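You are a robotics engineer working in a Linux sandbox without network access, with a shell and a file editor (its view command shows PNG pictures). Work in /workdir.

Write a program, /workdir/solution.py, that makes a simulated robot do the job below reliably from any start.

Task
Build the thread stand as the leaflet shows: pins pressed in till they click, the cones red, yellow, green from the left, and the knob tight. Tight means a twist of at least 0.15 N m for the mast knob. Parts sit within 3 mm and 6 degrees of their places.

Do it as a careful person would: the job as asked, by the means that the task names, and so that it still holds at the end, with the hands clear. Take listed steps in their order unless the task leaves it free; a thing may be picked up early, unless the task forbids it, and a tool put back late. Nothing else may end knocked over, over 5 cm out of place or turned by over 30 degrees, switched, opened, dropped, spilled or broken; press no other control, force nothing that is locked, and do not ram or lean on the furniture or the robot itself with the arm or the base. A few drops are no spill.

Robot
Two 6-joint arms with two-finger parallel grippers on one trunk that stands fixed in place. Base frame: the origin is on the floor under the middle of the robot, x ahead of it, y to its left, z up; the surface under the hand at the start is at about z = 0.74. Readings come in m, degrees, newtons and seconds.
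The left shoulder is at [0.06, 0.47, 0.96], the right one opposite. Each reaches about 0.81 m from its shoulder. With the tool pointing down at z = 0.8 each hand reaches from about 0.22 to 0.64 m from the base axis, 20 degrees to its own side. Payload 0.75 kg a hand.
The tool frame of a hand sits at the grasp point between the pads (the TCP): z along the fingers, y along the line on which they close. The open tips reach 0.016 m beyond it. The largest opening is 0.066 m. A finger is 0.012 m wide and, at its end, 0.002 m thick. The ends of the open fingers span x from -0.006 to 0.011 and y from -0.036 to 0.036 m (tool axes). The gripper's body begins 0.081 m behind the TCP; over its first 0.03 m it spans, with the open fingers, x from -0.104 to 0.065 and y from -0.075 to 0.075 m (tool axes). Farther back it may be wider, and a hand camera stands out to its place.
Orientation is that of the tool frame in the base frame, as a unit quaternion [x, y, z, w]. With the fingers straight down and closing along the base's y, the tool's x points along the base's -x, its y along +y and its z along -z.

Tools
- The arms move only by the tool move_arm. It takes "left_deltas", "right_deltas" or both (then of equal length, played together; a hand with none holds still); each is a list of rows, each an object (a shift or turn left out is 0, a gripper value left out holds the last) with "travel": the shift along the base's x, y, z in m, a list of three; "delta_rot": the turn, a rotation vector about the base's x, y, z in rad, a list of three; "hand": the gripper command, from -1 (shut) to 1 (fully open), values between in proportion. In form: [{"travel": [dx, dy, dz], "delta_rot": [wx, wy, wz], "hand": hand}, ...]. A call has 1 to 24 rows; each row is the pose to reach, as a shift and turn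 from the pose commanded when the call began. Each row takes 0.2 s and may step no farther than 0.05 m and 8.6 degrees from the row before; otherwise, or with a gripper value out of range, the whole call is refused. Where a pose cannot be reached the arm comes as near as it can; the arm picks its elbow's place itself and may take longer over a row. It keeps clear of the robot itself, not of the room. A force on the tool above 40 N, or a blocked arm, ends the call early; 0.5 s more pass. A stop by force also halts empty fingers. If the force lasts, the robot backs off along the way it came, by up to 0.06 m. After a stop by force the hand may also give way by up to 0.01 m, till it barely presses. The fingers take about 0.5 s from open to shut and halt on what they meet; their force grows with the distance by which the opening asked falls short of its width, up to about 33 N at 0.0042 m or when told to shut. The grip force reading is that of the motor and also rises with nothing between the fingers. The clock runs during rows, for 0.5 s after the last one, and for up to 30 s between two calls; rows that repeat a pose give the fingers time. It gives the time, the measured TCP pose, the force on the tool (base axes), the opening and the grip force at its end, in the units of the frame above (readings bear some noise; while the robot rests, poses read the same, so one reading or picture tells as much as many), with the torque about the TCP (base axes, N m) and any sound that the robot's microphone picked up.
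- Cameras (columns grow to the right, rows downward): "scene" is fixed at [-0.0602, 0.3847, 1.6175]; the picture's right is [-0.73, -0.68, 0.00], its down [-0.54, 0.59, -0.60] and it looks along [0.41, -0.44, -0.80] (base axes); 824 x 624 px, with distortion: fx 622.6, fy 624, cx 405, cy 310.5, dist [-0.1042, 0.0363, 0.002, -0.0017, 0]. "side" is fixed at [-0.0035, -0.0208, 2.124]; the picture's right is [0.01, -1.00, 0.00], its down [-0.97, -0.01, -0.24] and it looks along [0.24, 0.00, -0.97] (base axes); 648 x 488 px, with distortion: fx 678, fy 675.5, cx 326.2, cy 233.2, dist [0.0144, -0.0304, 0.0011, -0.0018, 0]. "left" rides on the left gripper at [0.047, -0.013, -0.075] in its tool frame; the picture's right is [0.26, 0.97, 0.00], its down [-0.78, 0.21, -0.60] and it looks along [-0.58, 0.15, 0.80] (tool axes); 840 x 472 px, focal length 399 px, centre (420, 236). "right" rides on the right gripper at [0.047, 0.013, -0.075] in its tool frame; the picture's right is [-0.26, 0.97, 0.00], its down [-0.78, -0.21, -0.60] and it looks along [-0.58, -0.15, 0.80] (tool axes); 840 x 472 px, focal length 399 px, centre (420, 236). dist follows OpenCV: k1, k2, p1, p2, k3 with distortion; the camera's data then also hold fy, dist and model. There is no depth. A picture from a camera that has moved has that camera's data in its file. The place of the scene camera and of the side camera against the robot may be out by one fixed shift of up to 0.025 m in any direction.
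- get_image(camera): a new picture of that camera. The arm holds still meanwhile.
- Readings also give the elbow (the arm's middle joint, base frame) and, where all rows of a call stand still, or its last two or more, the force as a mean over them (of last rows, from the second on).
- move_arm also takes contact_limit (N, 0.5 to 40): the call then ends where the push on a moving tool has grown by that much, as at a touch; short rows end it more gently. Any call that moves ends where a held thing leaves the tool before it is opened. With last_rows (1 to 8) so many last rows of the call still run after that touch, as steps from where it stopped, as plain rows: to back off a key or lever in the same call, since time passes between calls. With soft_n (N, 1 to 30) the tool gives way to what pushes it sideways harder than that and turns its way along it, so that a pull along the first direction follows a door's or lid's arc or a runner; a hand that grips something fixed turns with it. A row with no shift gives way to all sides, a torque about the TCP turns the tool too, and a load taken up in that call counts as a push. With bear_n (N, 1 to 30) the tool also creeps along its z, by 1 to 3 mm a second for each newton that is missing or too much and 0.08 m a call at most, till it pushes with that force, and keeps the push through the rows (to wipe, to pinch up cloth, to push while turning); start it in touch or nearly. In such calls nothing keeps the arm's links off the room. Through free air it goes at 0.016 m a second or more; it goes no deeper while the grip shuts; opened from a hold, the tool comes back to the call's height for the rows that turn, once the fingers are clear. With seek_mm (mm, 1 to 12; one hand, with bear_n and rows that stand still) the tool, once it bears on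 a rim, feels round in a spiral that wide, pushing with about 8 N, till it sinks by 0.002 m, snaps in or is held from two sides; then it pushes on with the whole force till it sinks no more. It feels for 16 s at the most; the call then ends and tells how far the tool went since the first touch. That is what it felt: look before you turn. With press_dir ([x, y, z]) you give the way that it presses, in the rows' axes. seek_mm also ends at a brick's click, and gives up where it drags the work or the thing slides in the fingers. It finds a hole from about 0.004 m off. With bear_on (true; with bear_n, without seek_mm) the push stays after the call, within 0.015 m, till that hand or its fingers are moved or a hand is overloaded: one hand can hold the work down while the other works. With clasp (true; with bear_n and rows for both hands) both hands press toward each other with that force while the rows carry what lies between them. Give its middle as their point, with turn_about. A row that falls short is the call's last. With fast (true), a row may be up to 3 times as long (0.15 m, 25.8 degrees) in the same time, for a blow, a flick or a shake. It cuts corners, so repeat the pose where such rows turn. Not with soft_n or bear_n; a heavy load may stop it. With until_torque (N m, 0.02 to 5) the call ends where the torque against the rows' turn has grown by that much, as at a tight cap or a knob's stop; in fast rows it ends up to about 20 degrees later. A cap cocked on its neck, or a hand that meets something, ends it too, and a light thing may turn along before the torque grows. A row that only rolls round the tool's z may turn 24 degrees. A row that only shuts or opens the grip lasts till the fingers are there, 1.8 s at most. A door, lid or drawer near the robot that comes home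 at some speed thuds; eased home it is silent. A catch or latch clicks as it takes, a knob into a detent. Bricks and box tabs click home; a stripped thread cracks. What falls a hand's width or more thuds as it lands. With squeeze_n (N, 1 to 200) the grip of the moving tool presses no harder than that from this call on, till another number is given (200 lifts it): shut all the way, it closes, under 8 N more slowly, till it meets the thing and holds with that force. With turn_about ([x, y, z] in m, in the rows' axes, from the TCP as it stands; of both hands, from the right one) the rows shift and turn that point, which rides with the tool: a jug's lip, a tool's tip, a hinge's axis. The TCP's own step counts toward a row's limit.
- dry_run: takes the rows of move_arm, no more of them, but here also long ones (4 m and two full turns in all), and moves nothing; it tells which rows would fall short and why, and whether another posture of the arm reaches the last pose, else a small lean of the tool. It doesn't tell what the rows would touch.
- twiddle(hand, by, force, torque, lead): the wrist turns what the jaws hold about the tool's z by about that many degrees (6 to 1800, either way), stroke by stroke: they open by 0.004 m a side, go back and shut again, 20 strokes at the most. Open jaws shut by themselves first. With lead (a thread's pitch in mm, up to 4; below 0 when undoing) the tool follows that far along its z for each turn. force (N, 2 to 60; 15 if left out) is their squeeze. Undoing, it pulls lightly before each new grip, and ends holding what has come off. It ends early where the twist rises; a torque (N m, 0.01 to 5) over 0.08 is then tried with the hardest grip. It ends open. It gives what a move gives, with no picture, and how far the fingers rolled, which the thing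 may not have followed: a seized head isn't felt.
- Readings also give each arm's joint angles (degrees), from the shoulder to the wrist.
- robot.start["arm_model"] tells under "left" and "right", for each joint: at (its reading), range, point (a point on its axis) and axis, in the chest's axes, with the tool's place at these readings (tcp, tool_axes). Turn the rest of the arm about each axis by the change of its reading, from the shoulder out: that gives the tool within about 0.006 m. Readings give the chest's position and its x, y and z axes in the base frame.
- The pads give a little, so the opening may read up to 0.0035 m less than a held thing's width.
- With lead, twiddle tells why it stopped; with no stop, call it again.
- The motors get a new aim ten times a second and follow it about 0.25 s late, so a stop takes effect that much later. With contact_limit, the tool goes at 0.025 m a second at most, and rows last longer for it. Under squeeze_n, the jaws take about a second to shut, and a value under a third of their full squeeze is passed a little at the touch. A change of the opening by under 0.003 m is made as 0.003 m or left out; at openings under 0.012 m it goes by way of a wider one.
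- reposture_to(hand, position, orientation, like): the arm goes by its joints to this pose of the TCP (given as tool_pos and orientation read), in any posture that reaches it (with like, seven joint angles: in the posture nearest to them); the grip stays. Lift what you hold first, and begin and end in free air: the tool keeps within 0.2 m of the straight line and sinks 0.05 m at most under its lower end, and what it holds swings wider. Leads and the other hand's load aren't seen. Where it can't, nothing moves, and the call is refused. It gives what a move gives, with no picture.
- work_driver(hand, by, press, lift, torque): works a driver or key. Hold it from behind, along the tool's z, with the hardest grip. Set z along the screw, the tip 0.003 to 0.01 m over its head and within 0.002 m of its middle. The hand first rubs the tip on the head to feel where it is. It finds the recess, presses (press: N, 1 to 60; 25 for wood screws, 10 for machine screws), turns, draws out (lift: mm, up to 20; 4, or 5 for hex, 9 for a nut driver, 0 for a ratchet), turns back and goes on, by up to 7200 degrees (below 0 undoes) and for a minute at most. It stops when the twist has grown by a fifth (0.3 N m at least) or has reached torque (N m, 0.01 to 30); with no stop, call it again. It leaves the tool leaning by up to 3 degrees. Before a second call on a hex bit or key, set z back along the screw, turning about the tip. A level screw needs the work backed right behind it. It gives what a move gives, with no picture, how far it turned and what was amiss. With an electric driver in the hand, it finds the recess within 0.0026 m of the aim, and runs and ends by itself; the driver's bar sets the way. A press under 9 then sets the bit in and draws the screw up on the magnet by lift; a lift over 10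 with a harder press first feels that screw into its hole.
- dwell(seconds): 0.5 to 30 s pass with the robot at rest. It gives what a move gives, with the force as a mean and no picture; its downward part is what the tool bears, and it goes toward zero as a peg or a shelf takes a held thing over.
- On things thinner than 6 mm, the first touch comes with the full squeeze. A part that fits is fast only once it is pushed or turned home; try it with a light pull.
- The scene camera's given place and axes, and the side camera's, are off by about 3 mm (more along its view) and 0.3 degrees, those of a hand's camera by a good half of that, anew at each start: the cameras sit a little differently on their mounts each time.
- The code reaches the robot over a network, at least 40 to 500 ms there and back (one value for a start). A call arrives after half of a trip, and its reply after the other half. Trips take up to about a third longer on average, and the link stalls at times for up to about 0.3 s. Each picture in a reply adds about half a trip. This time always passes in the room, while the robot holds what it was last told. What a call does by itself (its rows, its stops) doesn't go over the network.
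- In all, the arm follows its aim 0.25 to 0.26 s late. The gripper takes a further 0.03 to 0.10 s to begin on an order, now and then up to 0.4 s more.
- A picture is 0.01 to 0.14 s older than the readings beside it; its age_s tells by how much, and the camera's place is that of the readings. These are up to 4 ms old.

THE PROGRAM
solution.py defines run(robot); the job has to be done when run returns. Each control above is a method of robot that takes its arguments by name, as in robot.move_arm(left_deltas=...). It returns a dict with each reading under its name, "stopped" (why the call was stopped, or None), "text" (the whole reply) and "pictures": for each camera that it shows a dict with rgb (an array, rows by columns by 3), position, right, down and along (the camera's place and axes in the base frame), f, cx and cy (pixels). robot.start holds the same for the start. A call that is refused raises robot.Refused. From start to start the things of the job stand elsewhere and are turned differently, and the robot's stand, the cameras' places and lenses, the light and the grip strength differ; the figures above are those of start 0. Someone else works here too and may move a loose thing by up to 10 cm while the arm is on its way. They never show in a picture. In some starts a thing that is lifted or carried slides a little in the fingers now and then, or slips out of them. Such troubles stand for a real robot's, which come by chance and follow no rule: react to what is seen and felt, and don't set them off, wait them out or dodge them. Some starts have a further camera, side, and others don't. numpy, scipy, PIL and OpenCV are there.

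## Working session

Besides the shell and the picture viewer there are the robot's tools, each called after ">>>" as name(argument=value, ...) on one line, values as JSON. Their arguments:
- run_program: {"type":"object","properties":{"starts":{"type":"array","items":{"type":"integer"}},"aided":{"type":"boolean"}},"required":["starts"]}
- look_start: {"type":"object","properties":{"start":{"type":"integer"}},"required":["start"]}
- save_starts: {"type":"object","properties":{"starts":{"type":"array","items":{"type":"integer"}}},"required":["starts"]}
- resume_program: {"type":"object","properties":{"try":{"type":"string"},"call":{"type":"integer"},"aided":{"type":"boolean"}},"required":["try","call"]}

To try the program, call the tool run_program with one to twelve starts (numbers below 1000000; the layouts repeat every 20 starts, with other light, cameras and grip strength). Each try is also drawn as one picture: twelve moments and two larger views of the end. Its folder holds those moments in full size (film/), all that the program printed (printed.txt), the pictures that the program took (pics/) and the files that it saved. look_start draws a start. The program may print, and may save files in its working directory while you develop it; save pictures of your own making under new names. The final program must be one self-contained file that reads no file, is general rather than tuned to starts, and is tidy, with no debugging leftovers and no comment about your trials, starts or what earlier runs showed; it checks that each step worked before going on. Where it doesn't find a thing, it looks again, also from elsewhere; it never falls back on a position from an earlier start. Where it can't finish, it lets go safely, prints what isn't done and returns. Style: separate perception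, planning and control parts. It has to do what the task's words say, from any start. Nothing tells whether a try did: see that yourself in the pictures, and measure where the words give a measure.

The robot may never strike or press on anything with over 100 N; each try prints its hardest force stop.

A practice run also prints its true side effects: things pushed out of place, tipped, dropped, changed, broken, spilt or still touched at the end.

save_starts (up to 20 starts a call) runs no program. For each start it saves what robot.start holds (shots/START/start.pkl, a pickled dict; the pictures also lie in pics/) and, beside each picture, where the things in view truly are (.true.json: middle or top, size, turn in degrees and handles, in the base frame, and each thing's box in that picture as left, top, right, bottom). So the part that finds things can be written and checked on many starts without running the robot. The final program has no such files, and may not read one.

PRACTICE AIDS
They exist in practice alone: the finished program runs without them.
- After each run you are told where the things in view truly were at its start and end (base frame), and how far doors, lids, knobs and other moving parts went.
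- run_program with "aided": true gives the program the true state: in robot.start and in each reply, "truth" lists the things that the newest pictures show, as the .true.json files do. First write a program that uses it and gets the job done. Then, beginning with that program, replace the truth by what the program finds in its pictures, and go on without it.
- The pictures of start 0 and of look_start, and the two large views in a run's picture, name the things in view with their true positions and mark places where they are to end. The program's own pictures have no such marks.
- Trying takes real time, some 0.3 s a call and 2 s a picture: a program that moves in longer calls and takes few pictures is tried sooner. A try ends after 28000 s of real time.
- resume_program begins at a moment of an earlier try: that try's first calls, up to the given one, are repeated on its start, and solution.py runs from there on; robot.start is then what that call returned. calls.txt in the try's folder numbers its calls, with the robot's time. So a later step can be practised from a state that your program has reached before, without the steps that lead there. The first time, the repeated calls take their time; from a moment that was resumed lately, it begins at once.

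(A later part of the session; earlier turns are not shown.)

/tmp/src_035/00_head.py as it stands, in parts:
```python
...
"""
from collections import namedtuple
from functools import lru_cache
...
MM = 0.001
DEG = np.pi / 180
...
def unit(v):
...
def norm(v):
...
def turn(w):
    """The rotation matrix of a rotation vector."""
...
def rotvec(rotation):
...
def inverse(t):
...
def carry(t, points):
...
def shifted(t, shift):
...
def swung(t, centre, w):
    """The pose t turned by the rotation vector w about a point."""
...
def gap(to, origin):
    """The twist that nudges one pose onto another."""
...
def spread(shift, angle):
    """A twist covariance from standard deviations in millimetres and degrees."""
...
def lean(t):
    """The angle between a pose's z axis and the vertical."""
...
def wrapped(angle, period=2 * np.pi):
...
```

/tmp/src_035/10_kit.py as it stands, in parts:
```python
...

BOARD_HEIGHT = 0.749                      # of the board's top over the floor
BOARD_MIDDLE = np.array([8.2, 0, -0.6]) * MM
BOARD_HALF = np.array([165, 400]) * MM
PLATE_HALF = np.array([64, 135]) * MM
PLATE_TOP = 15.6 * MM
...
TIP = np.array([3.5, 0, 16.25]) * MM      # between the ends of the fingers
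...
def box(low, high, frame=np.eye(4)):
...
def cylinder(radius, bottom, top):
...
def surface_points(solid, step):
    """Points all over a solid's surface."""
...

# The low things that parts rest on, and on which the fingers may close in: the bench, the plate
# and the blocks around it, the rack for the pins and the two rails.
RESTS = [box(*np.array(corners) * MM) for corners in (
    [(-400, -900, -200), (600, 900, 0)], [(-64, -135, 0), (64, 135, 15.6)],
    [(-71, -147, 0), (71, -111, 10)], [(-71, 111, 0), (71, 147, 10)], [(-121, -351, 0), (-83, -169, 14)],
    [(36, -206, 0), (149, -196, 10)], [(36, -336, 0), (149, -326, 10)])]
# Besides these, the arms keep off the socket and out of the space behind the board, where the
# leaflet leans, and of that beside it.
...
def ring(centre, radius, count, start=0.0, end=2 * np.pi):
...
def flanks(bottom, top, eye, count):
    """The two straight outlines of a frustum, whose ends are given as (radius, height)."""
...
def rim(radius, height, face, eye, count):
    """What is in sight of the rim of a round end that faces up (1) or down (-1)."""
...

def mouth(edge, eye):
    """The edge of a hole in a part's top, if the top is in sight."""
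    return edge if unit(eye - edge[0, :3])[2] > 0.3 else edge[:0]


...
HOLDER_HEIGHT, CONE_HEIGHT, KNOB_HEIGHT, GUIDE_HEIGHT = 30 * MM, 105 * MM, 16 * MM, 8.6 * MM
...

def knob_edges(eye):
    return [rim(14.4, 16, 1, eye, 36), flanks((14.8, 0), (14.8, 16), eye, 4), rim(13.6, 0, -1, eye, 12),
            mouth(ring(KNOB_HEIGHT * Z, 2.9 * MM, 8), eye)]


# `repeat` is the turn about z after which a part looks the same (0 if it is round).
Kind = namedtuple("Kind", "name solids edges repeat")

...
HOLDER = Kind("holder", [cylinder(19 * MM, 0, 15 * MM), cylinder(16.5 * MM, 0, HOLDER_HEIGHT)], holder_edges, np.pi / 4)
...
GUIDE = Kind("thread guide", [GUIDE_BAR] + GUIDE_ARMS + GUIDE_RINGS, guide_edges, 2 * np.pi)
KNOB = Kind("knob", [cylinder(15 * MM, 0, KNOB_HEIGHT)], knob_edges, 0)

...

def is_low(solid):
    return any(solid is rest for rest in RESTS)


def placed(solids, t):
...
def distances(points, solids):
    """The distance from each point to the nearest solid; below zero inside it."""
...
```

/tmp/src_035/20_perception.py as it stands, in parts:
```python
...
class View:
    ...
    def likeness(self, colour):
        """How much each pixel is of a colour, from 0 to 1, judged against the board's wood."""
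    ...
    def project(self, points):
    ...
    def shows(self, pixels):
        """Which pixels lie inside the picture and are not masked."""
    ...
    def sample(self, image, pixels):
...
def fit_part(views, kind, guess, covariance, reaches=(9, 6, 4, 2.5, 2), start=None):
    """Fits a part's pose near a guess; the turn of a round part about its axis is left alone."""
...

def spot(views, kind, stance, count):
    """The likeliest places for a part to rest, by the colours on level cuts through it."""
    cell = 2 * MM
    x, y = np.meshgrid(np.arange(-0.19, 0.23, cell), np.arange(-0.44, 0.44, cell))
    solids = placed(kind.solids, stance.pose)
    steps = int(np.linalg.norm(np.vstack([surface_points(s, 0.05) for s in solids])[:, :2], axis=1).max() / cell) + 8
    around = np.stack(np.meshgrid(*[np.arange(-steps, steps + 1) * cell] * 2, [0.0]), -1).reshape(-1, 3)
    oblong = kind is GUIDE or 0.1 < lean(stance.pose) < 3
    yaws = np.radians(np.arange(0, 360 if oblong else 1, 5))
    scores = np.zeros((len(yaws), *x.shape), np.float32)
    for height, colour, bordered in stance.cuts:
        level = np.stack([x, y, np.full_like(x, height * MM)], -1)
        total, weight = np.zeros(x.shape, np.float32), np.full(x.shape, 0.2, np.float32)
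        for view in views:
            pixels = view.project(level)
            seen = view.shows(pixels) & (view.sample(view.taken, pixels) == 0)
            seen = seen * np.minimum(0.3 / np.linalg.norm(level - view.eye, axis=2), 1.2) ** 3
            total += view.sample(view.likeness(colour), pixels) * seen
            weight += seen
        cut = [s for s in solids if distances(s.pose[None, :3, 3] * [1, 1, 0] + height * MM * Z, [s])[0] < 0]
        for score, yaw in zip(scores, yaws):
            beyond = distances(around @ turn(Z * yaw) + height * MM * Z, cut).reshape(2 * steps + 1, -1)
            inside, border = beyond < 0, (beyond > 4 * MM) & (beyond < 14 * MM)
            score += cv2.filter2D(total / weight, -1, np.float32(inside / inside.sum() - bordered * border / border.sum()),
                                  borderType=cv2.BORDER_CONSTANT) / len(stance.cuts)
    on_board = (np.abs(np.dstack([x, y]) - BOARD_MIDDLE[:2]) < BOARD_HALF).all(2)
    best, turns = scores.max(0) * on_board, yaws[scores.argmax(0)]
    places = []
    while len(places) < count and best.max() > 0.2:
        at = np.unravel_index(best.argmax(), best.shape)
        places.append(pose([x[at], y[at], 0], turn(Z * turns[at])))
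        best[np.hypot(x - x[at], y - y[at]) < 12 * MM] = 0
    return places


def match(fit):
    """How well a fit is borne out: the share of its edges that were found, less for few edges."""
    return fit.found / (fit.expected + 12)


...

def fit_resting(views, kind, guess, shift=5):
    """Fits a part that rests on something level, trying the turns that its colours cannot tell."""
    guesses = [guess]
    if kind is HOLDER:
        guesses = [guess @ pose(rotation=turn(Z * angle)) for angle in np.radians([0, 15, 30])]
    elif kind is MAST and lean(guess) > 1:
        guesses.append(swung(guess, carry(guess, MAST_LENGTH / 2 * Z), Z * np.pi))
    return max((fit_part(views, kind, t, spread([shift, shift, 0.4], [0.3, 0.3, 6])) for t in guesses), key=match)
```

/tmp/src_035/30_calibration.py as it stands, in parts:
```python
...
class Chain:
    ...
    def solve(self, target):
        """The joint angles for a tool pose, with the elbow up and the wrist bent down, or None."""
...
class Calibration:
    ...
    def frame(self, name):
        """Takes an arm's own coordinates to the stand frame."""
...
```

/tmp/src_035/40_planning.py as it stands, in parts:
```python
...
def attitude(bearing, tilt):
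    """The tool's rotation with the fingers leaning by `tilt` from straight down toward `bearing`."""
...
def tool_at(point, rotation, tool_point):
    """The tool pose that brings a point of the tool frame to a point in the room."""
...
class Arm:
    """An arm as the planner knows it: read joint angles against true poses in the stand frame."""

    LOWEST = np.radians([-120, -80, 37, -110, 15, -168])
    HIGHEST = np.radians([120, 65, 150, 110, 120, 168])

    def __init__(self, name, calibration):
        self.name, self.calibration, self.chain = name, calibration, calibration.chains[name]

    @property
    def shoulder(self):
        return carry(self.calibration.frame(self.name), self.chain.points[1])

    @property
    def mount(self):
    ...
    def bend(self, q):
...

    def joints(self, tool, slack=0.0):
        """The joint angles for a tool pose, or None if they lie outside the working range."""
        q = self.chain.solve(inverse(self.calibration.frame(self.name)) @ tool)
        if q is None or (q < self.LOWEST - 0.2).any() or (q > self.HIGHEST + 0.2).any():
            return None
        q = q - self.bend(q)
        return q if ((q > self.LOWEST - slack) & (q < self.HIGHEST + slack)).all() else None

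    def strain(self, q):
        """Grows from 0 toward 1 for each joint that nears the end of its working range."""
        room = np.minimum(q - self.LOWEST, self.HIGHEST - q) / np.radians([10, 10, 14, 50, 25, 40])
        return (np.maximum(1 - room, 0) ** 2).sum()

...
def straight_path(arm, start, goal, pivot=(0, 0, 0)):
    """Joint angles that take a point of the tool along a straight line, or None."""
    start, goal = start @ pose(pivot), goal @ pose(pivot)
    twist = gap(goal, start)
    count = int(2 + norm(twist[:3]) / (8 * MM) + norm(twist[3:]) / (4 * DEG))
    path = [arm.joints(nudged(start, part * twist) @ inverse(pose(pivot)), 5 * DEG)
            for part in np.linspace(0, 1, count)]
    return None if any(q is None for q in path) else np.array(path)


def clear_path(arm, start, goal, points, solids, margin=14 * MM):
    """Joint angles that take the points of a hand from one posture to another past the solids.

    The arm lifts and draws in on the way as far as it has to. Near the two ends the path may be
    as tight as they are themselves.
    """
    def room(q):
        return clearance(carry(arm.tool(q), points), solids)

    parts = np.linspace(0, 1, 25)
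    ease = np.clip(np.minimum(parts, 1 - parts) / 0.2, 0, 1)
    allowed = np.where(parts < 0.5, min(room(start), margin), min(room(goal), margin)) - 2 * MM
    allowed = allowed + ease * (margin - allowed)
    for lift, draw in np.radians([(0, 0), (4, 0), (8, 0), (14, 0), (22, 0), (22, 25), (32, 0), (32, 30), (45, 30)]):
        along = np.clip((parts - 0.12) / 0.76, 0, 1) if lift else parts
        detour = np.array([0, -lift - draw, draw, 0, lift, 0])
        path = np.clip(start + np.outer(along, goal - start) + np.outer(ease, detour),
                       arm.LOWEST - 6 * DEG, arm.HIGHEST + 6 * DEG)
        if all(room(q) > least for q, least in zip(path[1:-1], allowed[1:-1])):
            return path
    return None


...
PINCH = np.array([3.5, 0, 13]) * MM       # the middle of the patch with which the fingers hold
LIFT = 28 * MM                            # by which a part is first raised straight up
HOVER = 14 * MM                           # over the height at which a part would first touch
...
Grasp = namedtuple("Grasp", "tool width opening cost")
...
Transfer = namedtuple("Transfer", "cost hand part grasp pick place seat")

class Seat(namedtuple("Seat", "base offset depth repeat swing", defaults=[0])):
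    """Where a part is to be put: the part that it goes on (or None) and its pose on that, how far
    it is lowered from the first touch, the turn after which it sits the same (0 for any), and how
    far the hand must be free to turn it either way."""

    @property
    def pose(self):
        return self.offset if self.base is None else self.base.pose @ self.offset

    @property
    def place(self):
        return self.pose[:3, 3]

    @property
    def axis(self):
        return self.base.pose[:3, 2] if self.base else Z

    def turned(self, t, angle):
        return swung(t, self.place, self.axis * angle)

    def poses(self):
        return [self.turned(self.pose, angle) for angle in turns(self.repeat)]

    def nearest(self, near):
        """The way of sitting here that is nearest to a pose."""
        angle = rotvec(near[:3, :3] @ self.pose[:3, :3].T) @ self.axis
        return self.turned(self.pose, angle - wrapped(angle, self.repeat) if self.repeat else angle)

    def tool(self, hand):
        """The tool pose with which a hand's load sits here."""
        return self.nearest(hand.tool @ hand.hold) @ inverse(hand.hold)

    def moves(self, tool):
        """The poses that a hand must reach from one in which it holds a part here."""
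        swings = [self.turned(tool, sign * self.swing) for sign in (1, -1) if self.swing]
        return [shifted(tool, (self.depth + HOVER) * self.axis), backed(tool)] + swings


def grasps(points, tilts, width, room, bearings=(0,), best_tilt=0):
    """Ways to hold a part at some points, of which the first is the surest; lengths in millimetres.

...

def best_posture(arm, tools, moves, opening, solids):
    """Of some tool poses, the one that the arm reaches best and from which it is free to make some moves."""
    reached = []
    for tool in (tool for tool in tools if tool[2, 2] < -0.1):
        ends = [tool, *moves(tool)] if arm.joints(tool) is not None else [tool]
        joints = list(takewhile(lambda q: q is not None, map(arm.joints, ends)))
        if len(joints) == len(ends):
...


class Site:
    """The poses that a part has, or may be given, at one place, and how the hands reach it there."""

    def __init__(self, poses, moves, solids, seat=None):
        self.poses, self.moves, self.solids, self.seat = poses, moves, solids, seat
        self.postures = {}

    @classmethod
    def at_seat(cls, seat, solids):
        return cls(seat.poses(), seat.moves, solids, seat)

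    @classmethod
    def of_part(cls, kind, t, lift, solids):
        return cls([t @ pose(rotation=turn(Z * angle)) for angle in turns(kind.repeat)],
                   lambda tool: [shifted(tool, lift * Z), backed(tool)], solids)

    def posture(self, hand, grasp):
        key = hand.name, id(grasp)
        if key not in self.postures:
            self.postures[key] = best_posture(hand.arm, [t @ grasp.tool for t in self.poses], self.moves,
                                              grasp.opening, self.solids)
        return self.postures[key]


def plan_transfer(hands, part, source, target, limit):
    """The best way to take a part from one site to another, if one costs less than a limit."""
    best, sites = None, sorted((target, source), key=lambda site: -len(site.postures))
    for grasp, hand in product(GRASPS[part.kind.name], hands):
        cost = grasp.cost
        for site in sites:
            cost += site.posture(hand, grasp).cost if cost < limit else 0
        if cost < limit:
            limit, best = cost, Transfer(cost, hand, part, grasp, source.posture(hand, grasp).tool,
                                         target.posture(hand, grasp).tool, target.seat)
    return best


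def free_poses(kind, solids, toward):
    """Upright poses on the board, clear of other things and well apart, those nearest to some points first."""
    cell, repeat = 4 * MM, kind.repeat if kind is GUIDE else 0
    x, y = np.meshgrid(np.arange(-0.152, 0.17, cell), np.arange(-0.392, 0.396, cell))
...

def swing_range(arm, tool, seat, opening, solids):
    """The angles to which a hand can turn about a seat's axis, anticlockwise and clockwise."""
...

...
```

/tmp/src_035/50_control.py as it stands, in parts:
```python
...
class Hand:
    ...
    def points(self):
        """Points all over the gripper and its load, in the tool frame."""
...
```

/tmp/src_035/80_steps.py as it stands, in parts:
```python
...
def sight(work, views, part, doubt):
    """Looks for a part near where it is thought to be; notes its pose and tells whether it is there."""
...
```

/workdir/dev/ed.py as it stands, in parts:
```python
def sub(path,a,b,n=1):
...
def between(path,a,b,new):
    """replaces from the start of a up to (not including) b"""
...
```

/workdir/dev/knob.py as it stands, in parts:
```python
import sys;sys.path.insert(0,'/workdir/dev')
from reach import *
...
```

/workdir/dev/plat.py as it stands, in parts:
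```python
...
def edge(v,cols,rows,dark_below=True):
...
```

```bash
cd /workdir; cat > /tmp/e1.py <<'E'
import sys;sys.path.insert(0,'/workdir/dev')
from ed import *
K='10_kit.py'
sub(K,'''BOARD_HEIGHT = 0.749                      # of the board's top over the floor
''','''BOARD_HEIGHT = 0.749                      # of the board's top over the floor
TABLE_TOP = -9 * MM
''')
sub(K,'''# The low things that parts rest on, and on which the fingers may close in: the bench, the plate
# and the blocks around it, the rack for the pins and the two rails.
RESTS = [box(*np.array(corners) * MM) for corners in (
    [(-400, -900, -200), (600, 900, 0)], [(-64, -135, 0), (64, 135, 15.6)],
    [(-71, -147, 0), (71, -111, 10)], [(-71, 111, 0), (71, 147, 10)], [(-121, -351, 0), (-83, -169, 14)],
    [(36, -206, 0), (149, -196, 10)], [(36, -336, 0), (149, -326, 10)])]
''','''# The low things that parts rest on, and on which the fingers may close in: the table, the board,
# the plate and the blocks around it, the rack for the pins and the two rails.
RESTS = [box(*np.array(corners) * MM) for corners in (
    [(-400, -900, -200), (600, 900, -9)], [(-157, -400, -100), (173, 400, 0)],
    [(-64, -135, 0), (64, 135, 15.6)], [(-71, -147, 0), (71, -111, 10)], [(-71, 111, 0), (71, 147, 10)],
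    [(-121, -351, 0), (-83, -169, 14)], [(36, -206, 0), (149, -196, 10)], [(36, -336, 0), (149, -326, 10)])]
''')
sub(K,'''def mouth(edge, eye):
    """The edge of a hole in a part's top, if the top is in sight."""
    return edge if unit(eye - edge[0, :3])[2] > 0.3 else edge[:0]
''','''def mouth(edge, eye, face=1):
    """The edge of a hole in a part's top (1) or foot (-1), if that is in sight."""
    return edge if face * unit(eye - edge[0, :3])[2] > 0.3 else edge[:0]
''')
between(K,'def knob_edges','# `repeat` is','''def knob_edges(eye):
    return [rim(14.4, 16, 1, eye, 36), flanks((14.8, 5.5), (14.8, 15.5), eye, 3), rim(14.4, 5, -1, eye, 24),
            flanks((8, 0.5), (8, 4.5), eye, 2), rim(8, 0, -1, eye, 12),
            mouth(ring(KNOB_HEIGHT * Z, 2.9 * MM, 8), eye), mouth(ring(0 * Z, 2.9 * MM, 8), eye, -1)]


''')
between(K,'KNOB = Kind(','def is_low','''KNOB = Kind("knob", [cylinder(15 * MM, 5 * MM, KNOB_HEIGHT), cylinder(8 * MM, 0, KNOB_HEIGHT)], knob_edges, 0)

# A way for a part to rest: its pose but for place and heading, the level cuts through it by which
# it is spotted, as (height in mm, colour, whether the colour ends there), and the cost of setting
# it down so. The first of a part's stances is that in which it is laid out.
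Stance = namedtuple("Stance", "pose cuts cost")


def stances(kind, colour):
    def stance(tilt, along, height, cuts, cost=np.inf):
        """Tilted by some degrees, with the point so many millimetres along its axis at a height."""
        return Stance(pose(height * MM * Z, turn(Y * tilt * DEG)) @ pose(-along * MM * Z),
                      [cut if isinstance(cut, tuple) else (cut, colour, True) for cut in cuts], cost)

    thread = [(height, colour, False) for height in (14, 50, 88)]
    return {"pin": [stance(0, 0, 3.3, [90]), stance(90, 43, 6, [7], 2.5), stance(0, 0, 0, [86])],
            "holder": [stance(0, 0, 0, [29.5], 0.6), stance(96.3, 15, 16.4, [20], 2.5), stance(180, 0, 30, [29.5])],
            "cone": [stance(0, 0, 0, thread + [(104.5, "black", True)], 0.6), stance(95.5, 52, 24.3, [30], 4)],
            "mast": [stance(90, 103, 17, [23.5, 19]), stance(90, 103, 7, [13.5, 9], 2.5)],
            "thread guide": [stance(0, 0, 10, [18]), stance(0, 0, 0, [8], 0.6)],
            "knob": [stance(0, 0, 0, [15.5], 0.6), stance(180, 0, 16, [10.5]), stance(90, 10.5, 14.8, [18], 2.5)],
            }[kind.name]


def is_oblong(kind, t):
    """Whether a part at some pose has a heading that matters."""
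    return kind is GUIDE or 0.5 < lean(t) < np.pi - 0.5


def ground(points):
    """The height of the broad flat top, of the plate, the board or the table, under some points."""
    on_plate = (np.abs(points[..., :2]) < PLATE_HALF).all(-1)
    on_board = (np.abs(points[..., :2] - BOARD_MIDDLE[:2]) < BOARD_HALF).all(-1)
    return np.select([on_plate, on_board], [PLATE_TOP, 0], TABLE_TOP)


''')

P='20_perception.py'
between(P,'def spot(','def match(fit)','''def spot(views, kind, stance, count):
    """The likeliest poses for a part in a stance, by the colours on level cuts through it."""
    cell = 2 * MM
    x, y = np.meshgrid(np.arange(-0.19, 0.23, cell), np.arange(-0.47, 0.44, cell))
    floor = np.dstack([x, y, ground(np.dstack([x, y]))])
    solids = placed(kind.solids, stance.pose)
    steps = int(np.hypot(*np.vstack([surface_points(s, 0.05) for s in solids]).T[:2]).max() / cell) + 8
    around = np.stack(np.meshgrid(*[np.arange(-steps, steps + 1) * cell] * 2, [0.0]), -1).reshape(-1, 3)
    yaws = np.radians(np.arange(0, 360 if is_oblong(kind, stance.pose) else 1, 5))
    scores = np.zeros((len(yaws), *x.shape), np.float32)
    for height, colour, bordered in stance.cuts:
        level = floor + height * MM * Z
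        total, weight = np.zeros(x.shape, np.float32), np.full(x.shape, 0.2, np.float32)
        for view in views:
            pixels = view.project(level)
            seen = view.shows(pixels) & (view.sample(view.taken, pixels) == 0)
            seen = seen * np.minimum(0.3 / np.linalg.norm(level - view.eye, axis=2), 1.2) ** 3
            total += view.sample(view.likeness(colour), pixels) * seen
            weight += seen
        cut = [s for s in solids if distances(s.pose[None, :3, 3] * [1, 1, 0] + height * MM * Z, [s])[0] < 0]
        for score, yaw in zip(scores, yaws):
            beyond = distances(around @ turn(Z * yaw) + height * MM * Z, cut).reshape(2 * steps + 1, -1)
            inside, border = beyond < 0, (beyond > 4 * MM) & (beyond < 14 * MM)
            kernel = np.float32(inside / inside.sum() - bordered * border / border.sum()) / len(stance.cuts)
            score += cv2.filter2D(total / weight, -1, kernel, borderType=cv2.BORDER_CONSTANT)
    best, headings = scores.max(0), yaws[scores.argmax(0)]
    poses = []
    while len(poses) < count and best.max() > 0.2:
        at = np.unravel_index(best.argmax(), best.shape)
        poses.append(pose(floor[at], turn(Z * headings[at])) @ stance.pose)
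        best[np.hypot(x - x[at], y - y[at]) < 12 * MM] = 0
    return poses


''')
between(P,'def fit_resting(',None,'''def reversed_pose(kind, t):
    """The pose of a lying part if its two ends changed places."""
    heights = [s.pose[2, 3] + sign * s.half[2] for s in kind.solids for sign in (1, -1)]
    return swung(t, carry(t, max(heights) / 2 * Z), Z * np.pi)


def fit_resting(views, kind, guess, shift=5):
    """Fits a part that rests on something level, trying the turns that its colours cannot tell."""
    guesses = [guess]
    if kind is not GUIDE and is_oblong(kind, guess):
        guesses.append(reversed_pose(kind, guess))
    elif kind is HOLDER:
        guesses = [guess @ pose(rotation=turn(Z * angle)) for angle in np.radians([0, 15, 30])]
    return max((fit_part(views, kind, t, spread([shift, shift, 0.4], [0.3, 0.3, 6])) for t in guesses), key=match)
''')

L='40_planning.py'
sub(L,'''    HIGHEST = np.radians([120, 65, 150, 110, 120, 168])
''','''    HIGHEST = np.radians([120, 65, 150, 110, 120, 168])
    SLACK = np.radians([20, 4.5, 10, 30, 5, 6])           # by which a move may pass these on its way
''')
between(L,'    def joints(self, tool','    def strain','''    def joints(self, tool, slack=0.0):
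        """The joint angles for a tool pose, or None if they pass the working range and a share of its slack."""
        q = self.chain.solve(inverse(self.calibration.frame(self.name)) @ tool)
        low, high = self.LOWEST - slack * self.SLACK, self.HIGHEST + slack * self.SLACK
        if q is None or (q < low - 0.2).any() or (q > high + 0.2).any():
            return None
        q = q - self.bend(q)
        return q if ((q > low) & (q < high)).all() else None

''')
sub(L,"inverse(pose(pivot)), 5 * DEG)\n            for part in np.linspace(0, 1, count)]","inverse(pose(pivot)), 1)\n            for part in np.linspace(0, 1, count)[1:]]")
sub(L,"arm.LOWEST - 6 * DEG, arm.HIGHEST + 6 * DEG)","arm.LOWEST - arm.SLACK, arm.HIGHEST + arm.SLACK)")
between(L,'class Seat(','def best_posture','''class Seat(namedtuple("Seat", "base offset depth repeat swing", defaults=[0])):
    """Where a part is or is to be put: the part that it goes on (or None) and its pose on that, how
    far it is lowered from the first touch, the turn after which it sits the same (0 for any), and
    how far the hand must be free to turn it either way."""

    @property
    def pose(self):
        return self.offset if self.base is None else self.base.pose @ self.offset

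    @property
    def place(self):
        return self.pose[:3, 3]

    @property
    def axis(self):
        """The way in which a part is lifted off."""
        return self.base.pose[:3, 2] if self.base else Z

    def turned(self, t, angle):
        return swung(t, self.place, self.pose[:3, 2] * angle)

    def poses(self):
        return [self.turned(self.pose, angle) for angle in np.arange(0, 2 * np.pi - 1e-6, self.repeat or 15 * DEG)]

    def nearest(self, near):
        """The way of sitting here that is nearest to a pose."""
        angle = rotvec(self.pose[:3, :3].T @ near[:3, :3])[2]
        return self.turned(self.pose, angle - wrapped(angle, self.repeat) if self.repeat else angle)

    def misfit(self, t):
        """By what distance and angle a pose is off."""
        error = gap(t, self.nearest(t))
        return norm(error[:3]), norm(error[3:])

    def tool(self, hand):
        """The tool pose with which a hand's load sits here."""
        return self.nearest(hand.tool @ hand.hold) @ inverse(hand.hold)

    def raised(self, tool):
        return shifted(tool, max(self.depth + HOVER, LIFT) * self.axis)

    def moves(self, tool):
        """The poses that a hand must reach from one in which it holds a part here."""
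        swings = [self.turned(tool, sign * self.swing) for sign in (1, -1) if self.swing]
        return [self.raised(tool), backed(tool)] + swings


def grasps(points, tilts, width, room, bearings=(0,), best_tilt=0):
    """Ways to hold a part at some points, of which the first is the surest; lengths in millimetres.

    The fingers hold so shy that their leaning tips do not stand out past the part's foot, nor, if
    they lean far enough to take it lying, past its side.
    """
    def grasp(rank, point, bearing, tilt):
        cosine, sine, overhang = np.cos(tilt * DEG), abs(np.sin(tilt * DEG)), (TIP - PINCH)[2] / MM
        lowest = 1.3 + overhang * cosine + 5 * sine
        shy = max(1.3 + overhang * sine + 5 * abs(cosine) - width / 2, 0) / sine if abs(tilt) > 35 else 0
        tool = tool_at(np.maximum(point, [-999, -999, lowest]) * MM, attitude(bearing * DEG, tilt * DEG),
                       PINCH + shy * MM * Z)
        cost = 0.15 * rank ** 2 + min(((abs(tilt) - best_tilt) / 25) ** 2, 4.5)
        return Grasp(tool, width * MM, (width + room) * MM, cost)

    return [grasp(rank, point, bearing, sign * tilt) for rank, point in enumerate(points)
            for bearing in bearings for tilt in tilts for sign in ((1, -1) if tilt else (1,))]


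LEANING = (0, 8, 15, 22, 30, 38, 45, 52)
LYING, UPENDED = (60, 75, 90), (120, 128, 135, 142)
GRASPS = {name: sorted(options, key=lambda grasp: grasp.cost) for name, options in {
    "pin": grasps([(0, 0, 68), (0, 0, 54)], LEANING + LYING, 12, 14),
    "holder": grasps([(0, 0, 15)], LEANING + LYING + UPENDED, 33, 18),
    "cone": grasps([(0, 0, 78)], LEANING[:-3], 43, 20) + grasps([(0, 0, 62)], LEANING[-3:] + LYING, 46.5, 19),
    "mast": grasps([(0, 0, 150), (0, 0, 165), (0, 0, 135)], (45, 55, 65, 75, 90), 14, 14, best_tilt=50),
    "thread guide": [grasp for side in (1, -1) for grasp in grasps(
        [(0, side * y, 4.5) for y in (16, 23, 30, 38, 46, 54)], LEANING, 24, 14, (90, -90))],
    "knob": grasps([(0, 0, 10)], LEANING + LYING, 29, 16) + grasps([(0, 0, 8.5)], UPENDED, 29, 16)}.items()}


def backed(tool, distance=65 * MM):
    return tool @ pose(-distance * Z)


''')
between(L,'class Site:','def swing_range','''class Site:
    """A seat among its surroundings, the cost of stopping there, and how the hands reach it."""

    def __init__(self, seat, solids, cost=0):
        self.seat, self.poses, self.solids, self.cost = seat, seat.poses(), solids, cost
        self.postures = {}

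    def posture(self, hand, grasp):
        key = hand.name, id(grasp)
        if key not in self.postures:
            self.postures[key] = best_posture(hand.arm, [t @ grasp.tool for t in self.poses], self.seat.moves,
                                              grasp.opening, self.solids)
        return self.postures[key]


def plan_transfer(hands, part, source, target, limit=np.inf):
    """The best way to take a part from one site to another, if one costs less than a limit."""
    best, sites = None, sorted((target, source), key=lambda site: -len(site.postures))
    for grasp, hand in product(GRASPS[part.kind.name], hands):
        cost = grasp.cost + part.failures[hand.name, id(grasp)]
        for site in sites:
            cost += site.posture(hand, grasp).cost if cost < limit else 0
        if cost < limit:
            limit, best = cost, Transfer(cost, hand, part, grasp, source.posture(hand, grasp).tool,
                                         target.posture(hand, grasp).tool, target.seat)
    return best


def plan_route(hands, part, source, target, limit, stops, relays):
    """The first transfer of the best way from site to site with so many stops at the most.

    Its cost is that of the whole way.
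    """
    best = plan_transfer(hands, part, source, target, limit)
    for stop in stops if relays else []:
        left = (best.cost - 0.1 if best else limit) - stop.cost
        last = plan_transfer(hands, part, stop, target, left)
        first = last and plan_route(hands, part, source, stop, left - last.cost, stops, relays - 1)
        if first:
            best = first._replace(cost=first.cost + stop.cost + last.cost)
    return best


def free_sites(part, solids, toward):
    """Sites on the board at which a part may be set down, those nearest to some points first."""
    cell, span = 4 * MM, 28
    x, y = np.meshgrid(np.arange(-0.152, 0.17, cell), np.arange(-0.392, 0.396, cell))
    places = np.c_[x.ravel(), y.ravel(), np.zeros(x.size)]
    free = np.uint8(distances(places + 5 * MM * Z, solids[2:]) > 12 * MM).reshape(x.shape)
    far = np.max([np.linalg.norm(places - point, axis=1) for point in toward], axis=0)
    body = np.vstack([surface_points(solid, cell) for solid in part.kind.solids])
    found = []
    for stance in (stance for stance in stances(part.kind, part.colour) if stance.cost < np.inf):
        oblong = is_oblong(part.kind, stance.pose)
        for yaw in np.radians(np.arange(0, 360 if oblong else 1, 15 if part.kind is GUIDE else 30)):
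            turned = pose(rotation=turn(Z * yaw)) @ stance.pose
            cells = np.rint(carry(turned, body)[:, :2] / cell).astype(np.int32) + span
            footprint = cv2.fillConvexPoly(np.zeros((2 * span + 1,) * 2, np.uint8), cv2.convexHull(cells), 1)
            fits = cv2.erode(free, footprint, borderValue=0).ravel() > 0
            for _ in range(4 if oblong else 10):
                if fits.any():
                    at = np.argmin(np.where(fits, far, np.inf))
                    seat = Seat(None, shifted(turned, places[at]), 0, part.kind.repeat)
                    found.append((stance.cost + far[at], Site(seat, solids, stance.cost)))
                    fits &= np.linalg.norm(places - places[at], axis=1) > 35 * MM
    return [site for _, site in sorted(found, key=lambda option: option[0])]


''')
sub('00_head.py','from collections import namedtuple','from collections import Counter, namedtuple')
E
python3 /tmp/e1.py; grep -n "RESTS\[0\]\|\.lift\|len(FIXTURES)" src/*.py
```

```text
src/70_job.py:12:        self.lift = LIFT                  # by which it has to be raised to come free
src/70_job.py:84:        view.screens = view.arm_screens + [s._replace(half=s.half + 2 * MM) for s in self.things()[len(FIXTURES):]]
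src/70_job.py:168:                part.pose, part.lift = found[0].pose, LIFT
src/80_steps.py:53:    hand.glide(shifted(hand.tool, part.lift * Z), 7 * MM)
src/80_steps.py:127:    part.pose, part.lift, hand.load = hand.tool @ hand.hold, max(seat.depth + HOVER, LIFT), None
src/90_run.py:32:        source = Site.of_part(part.kind, part.pose, part.lift, solids)
```

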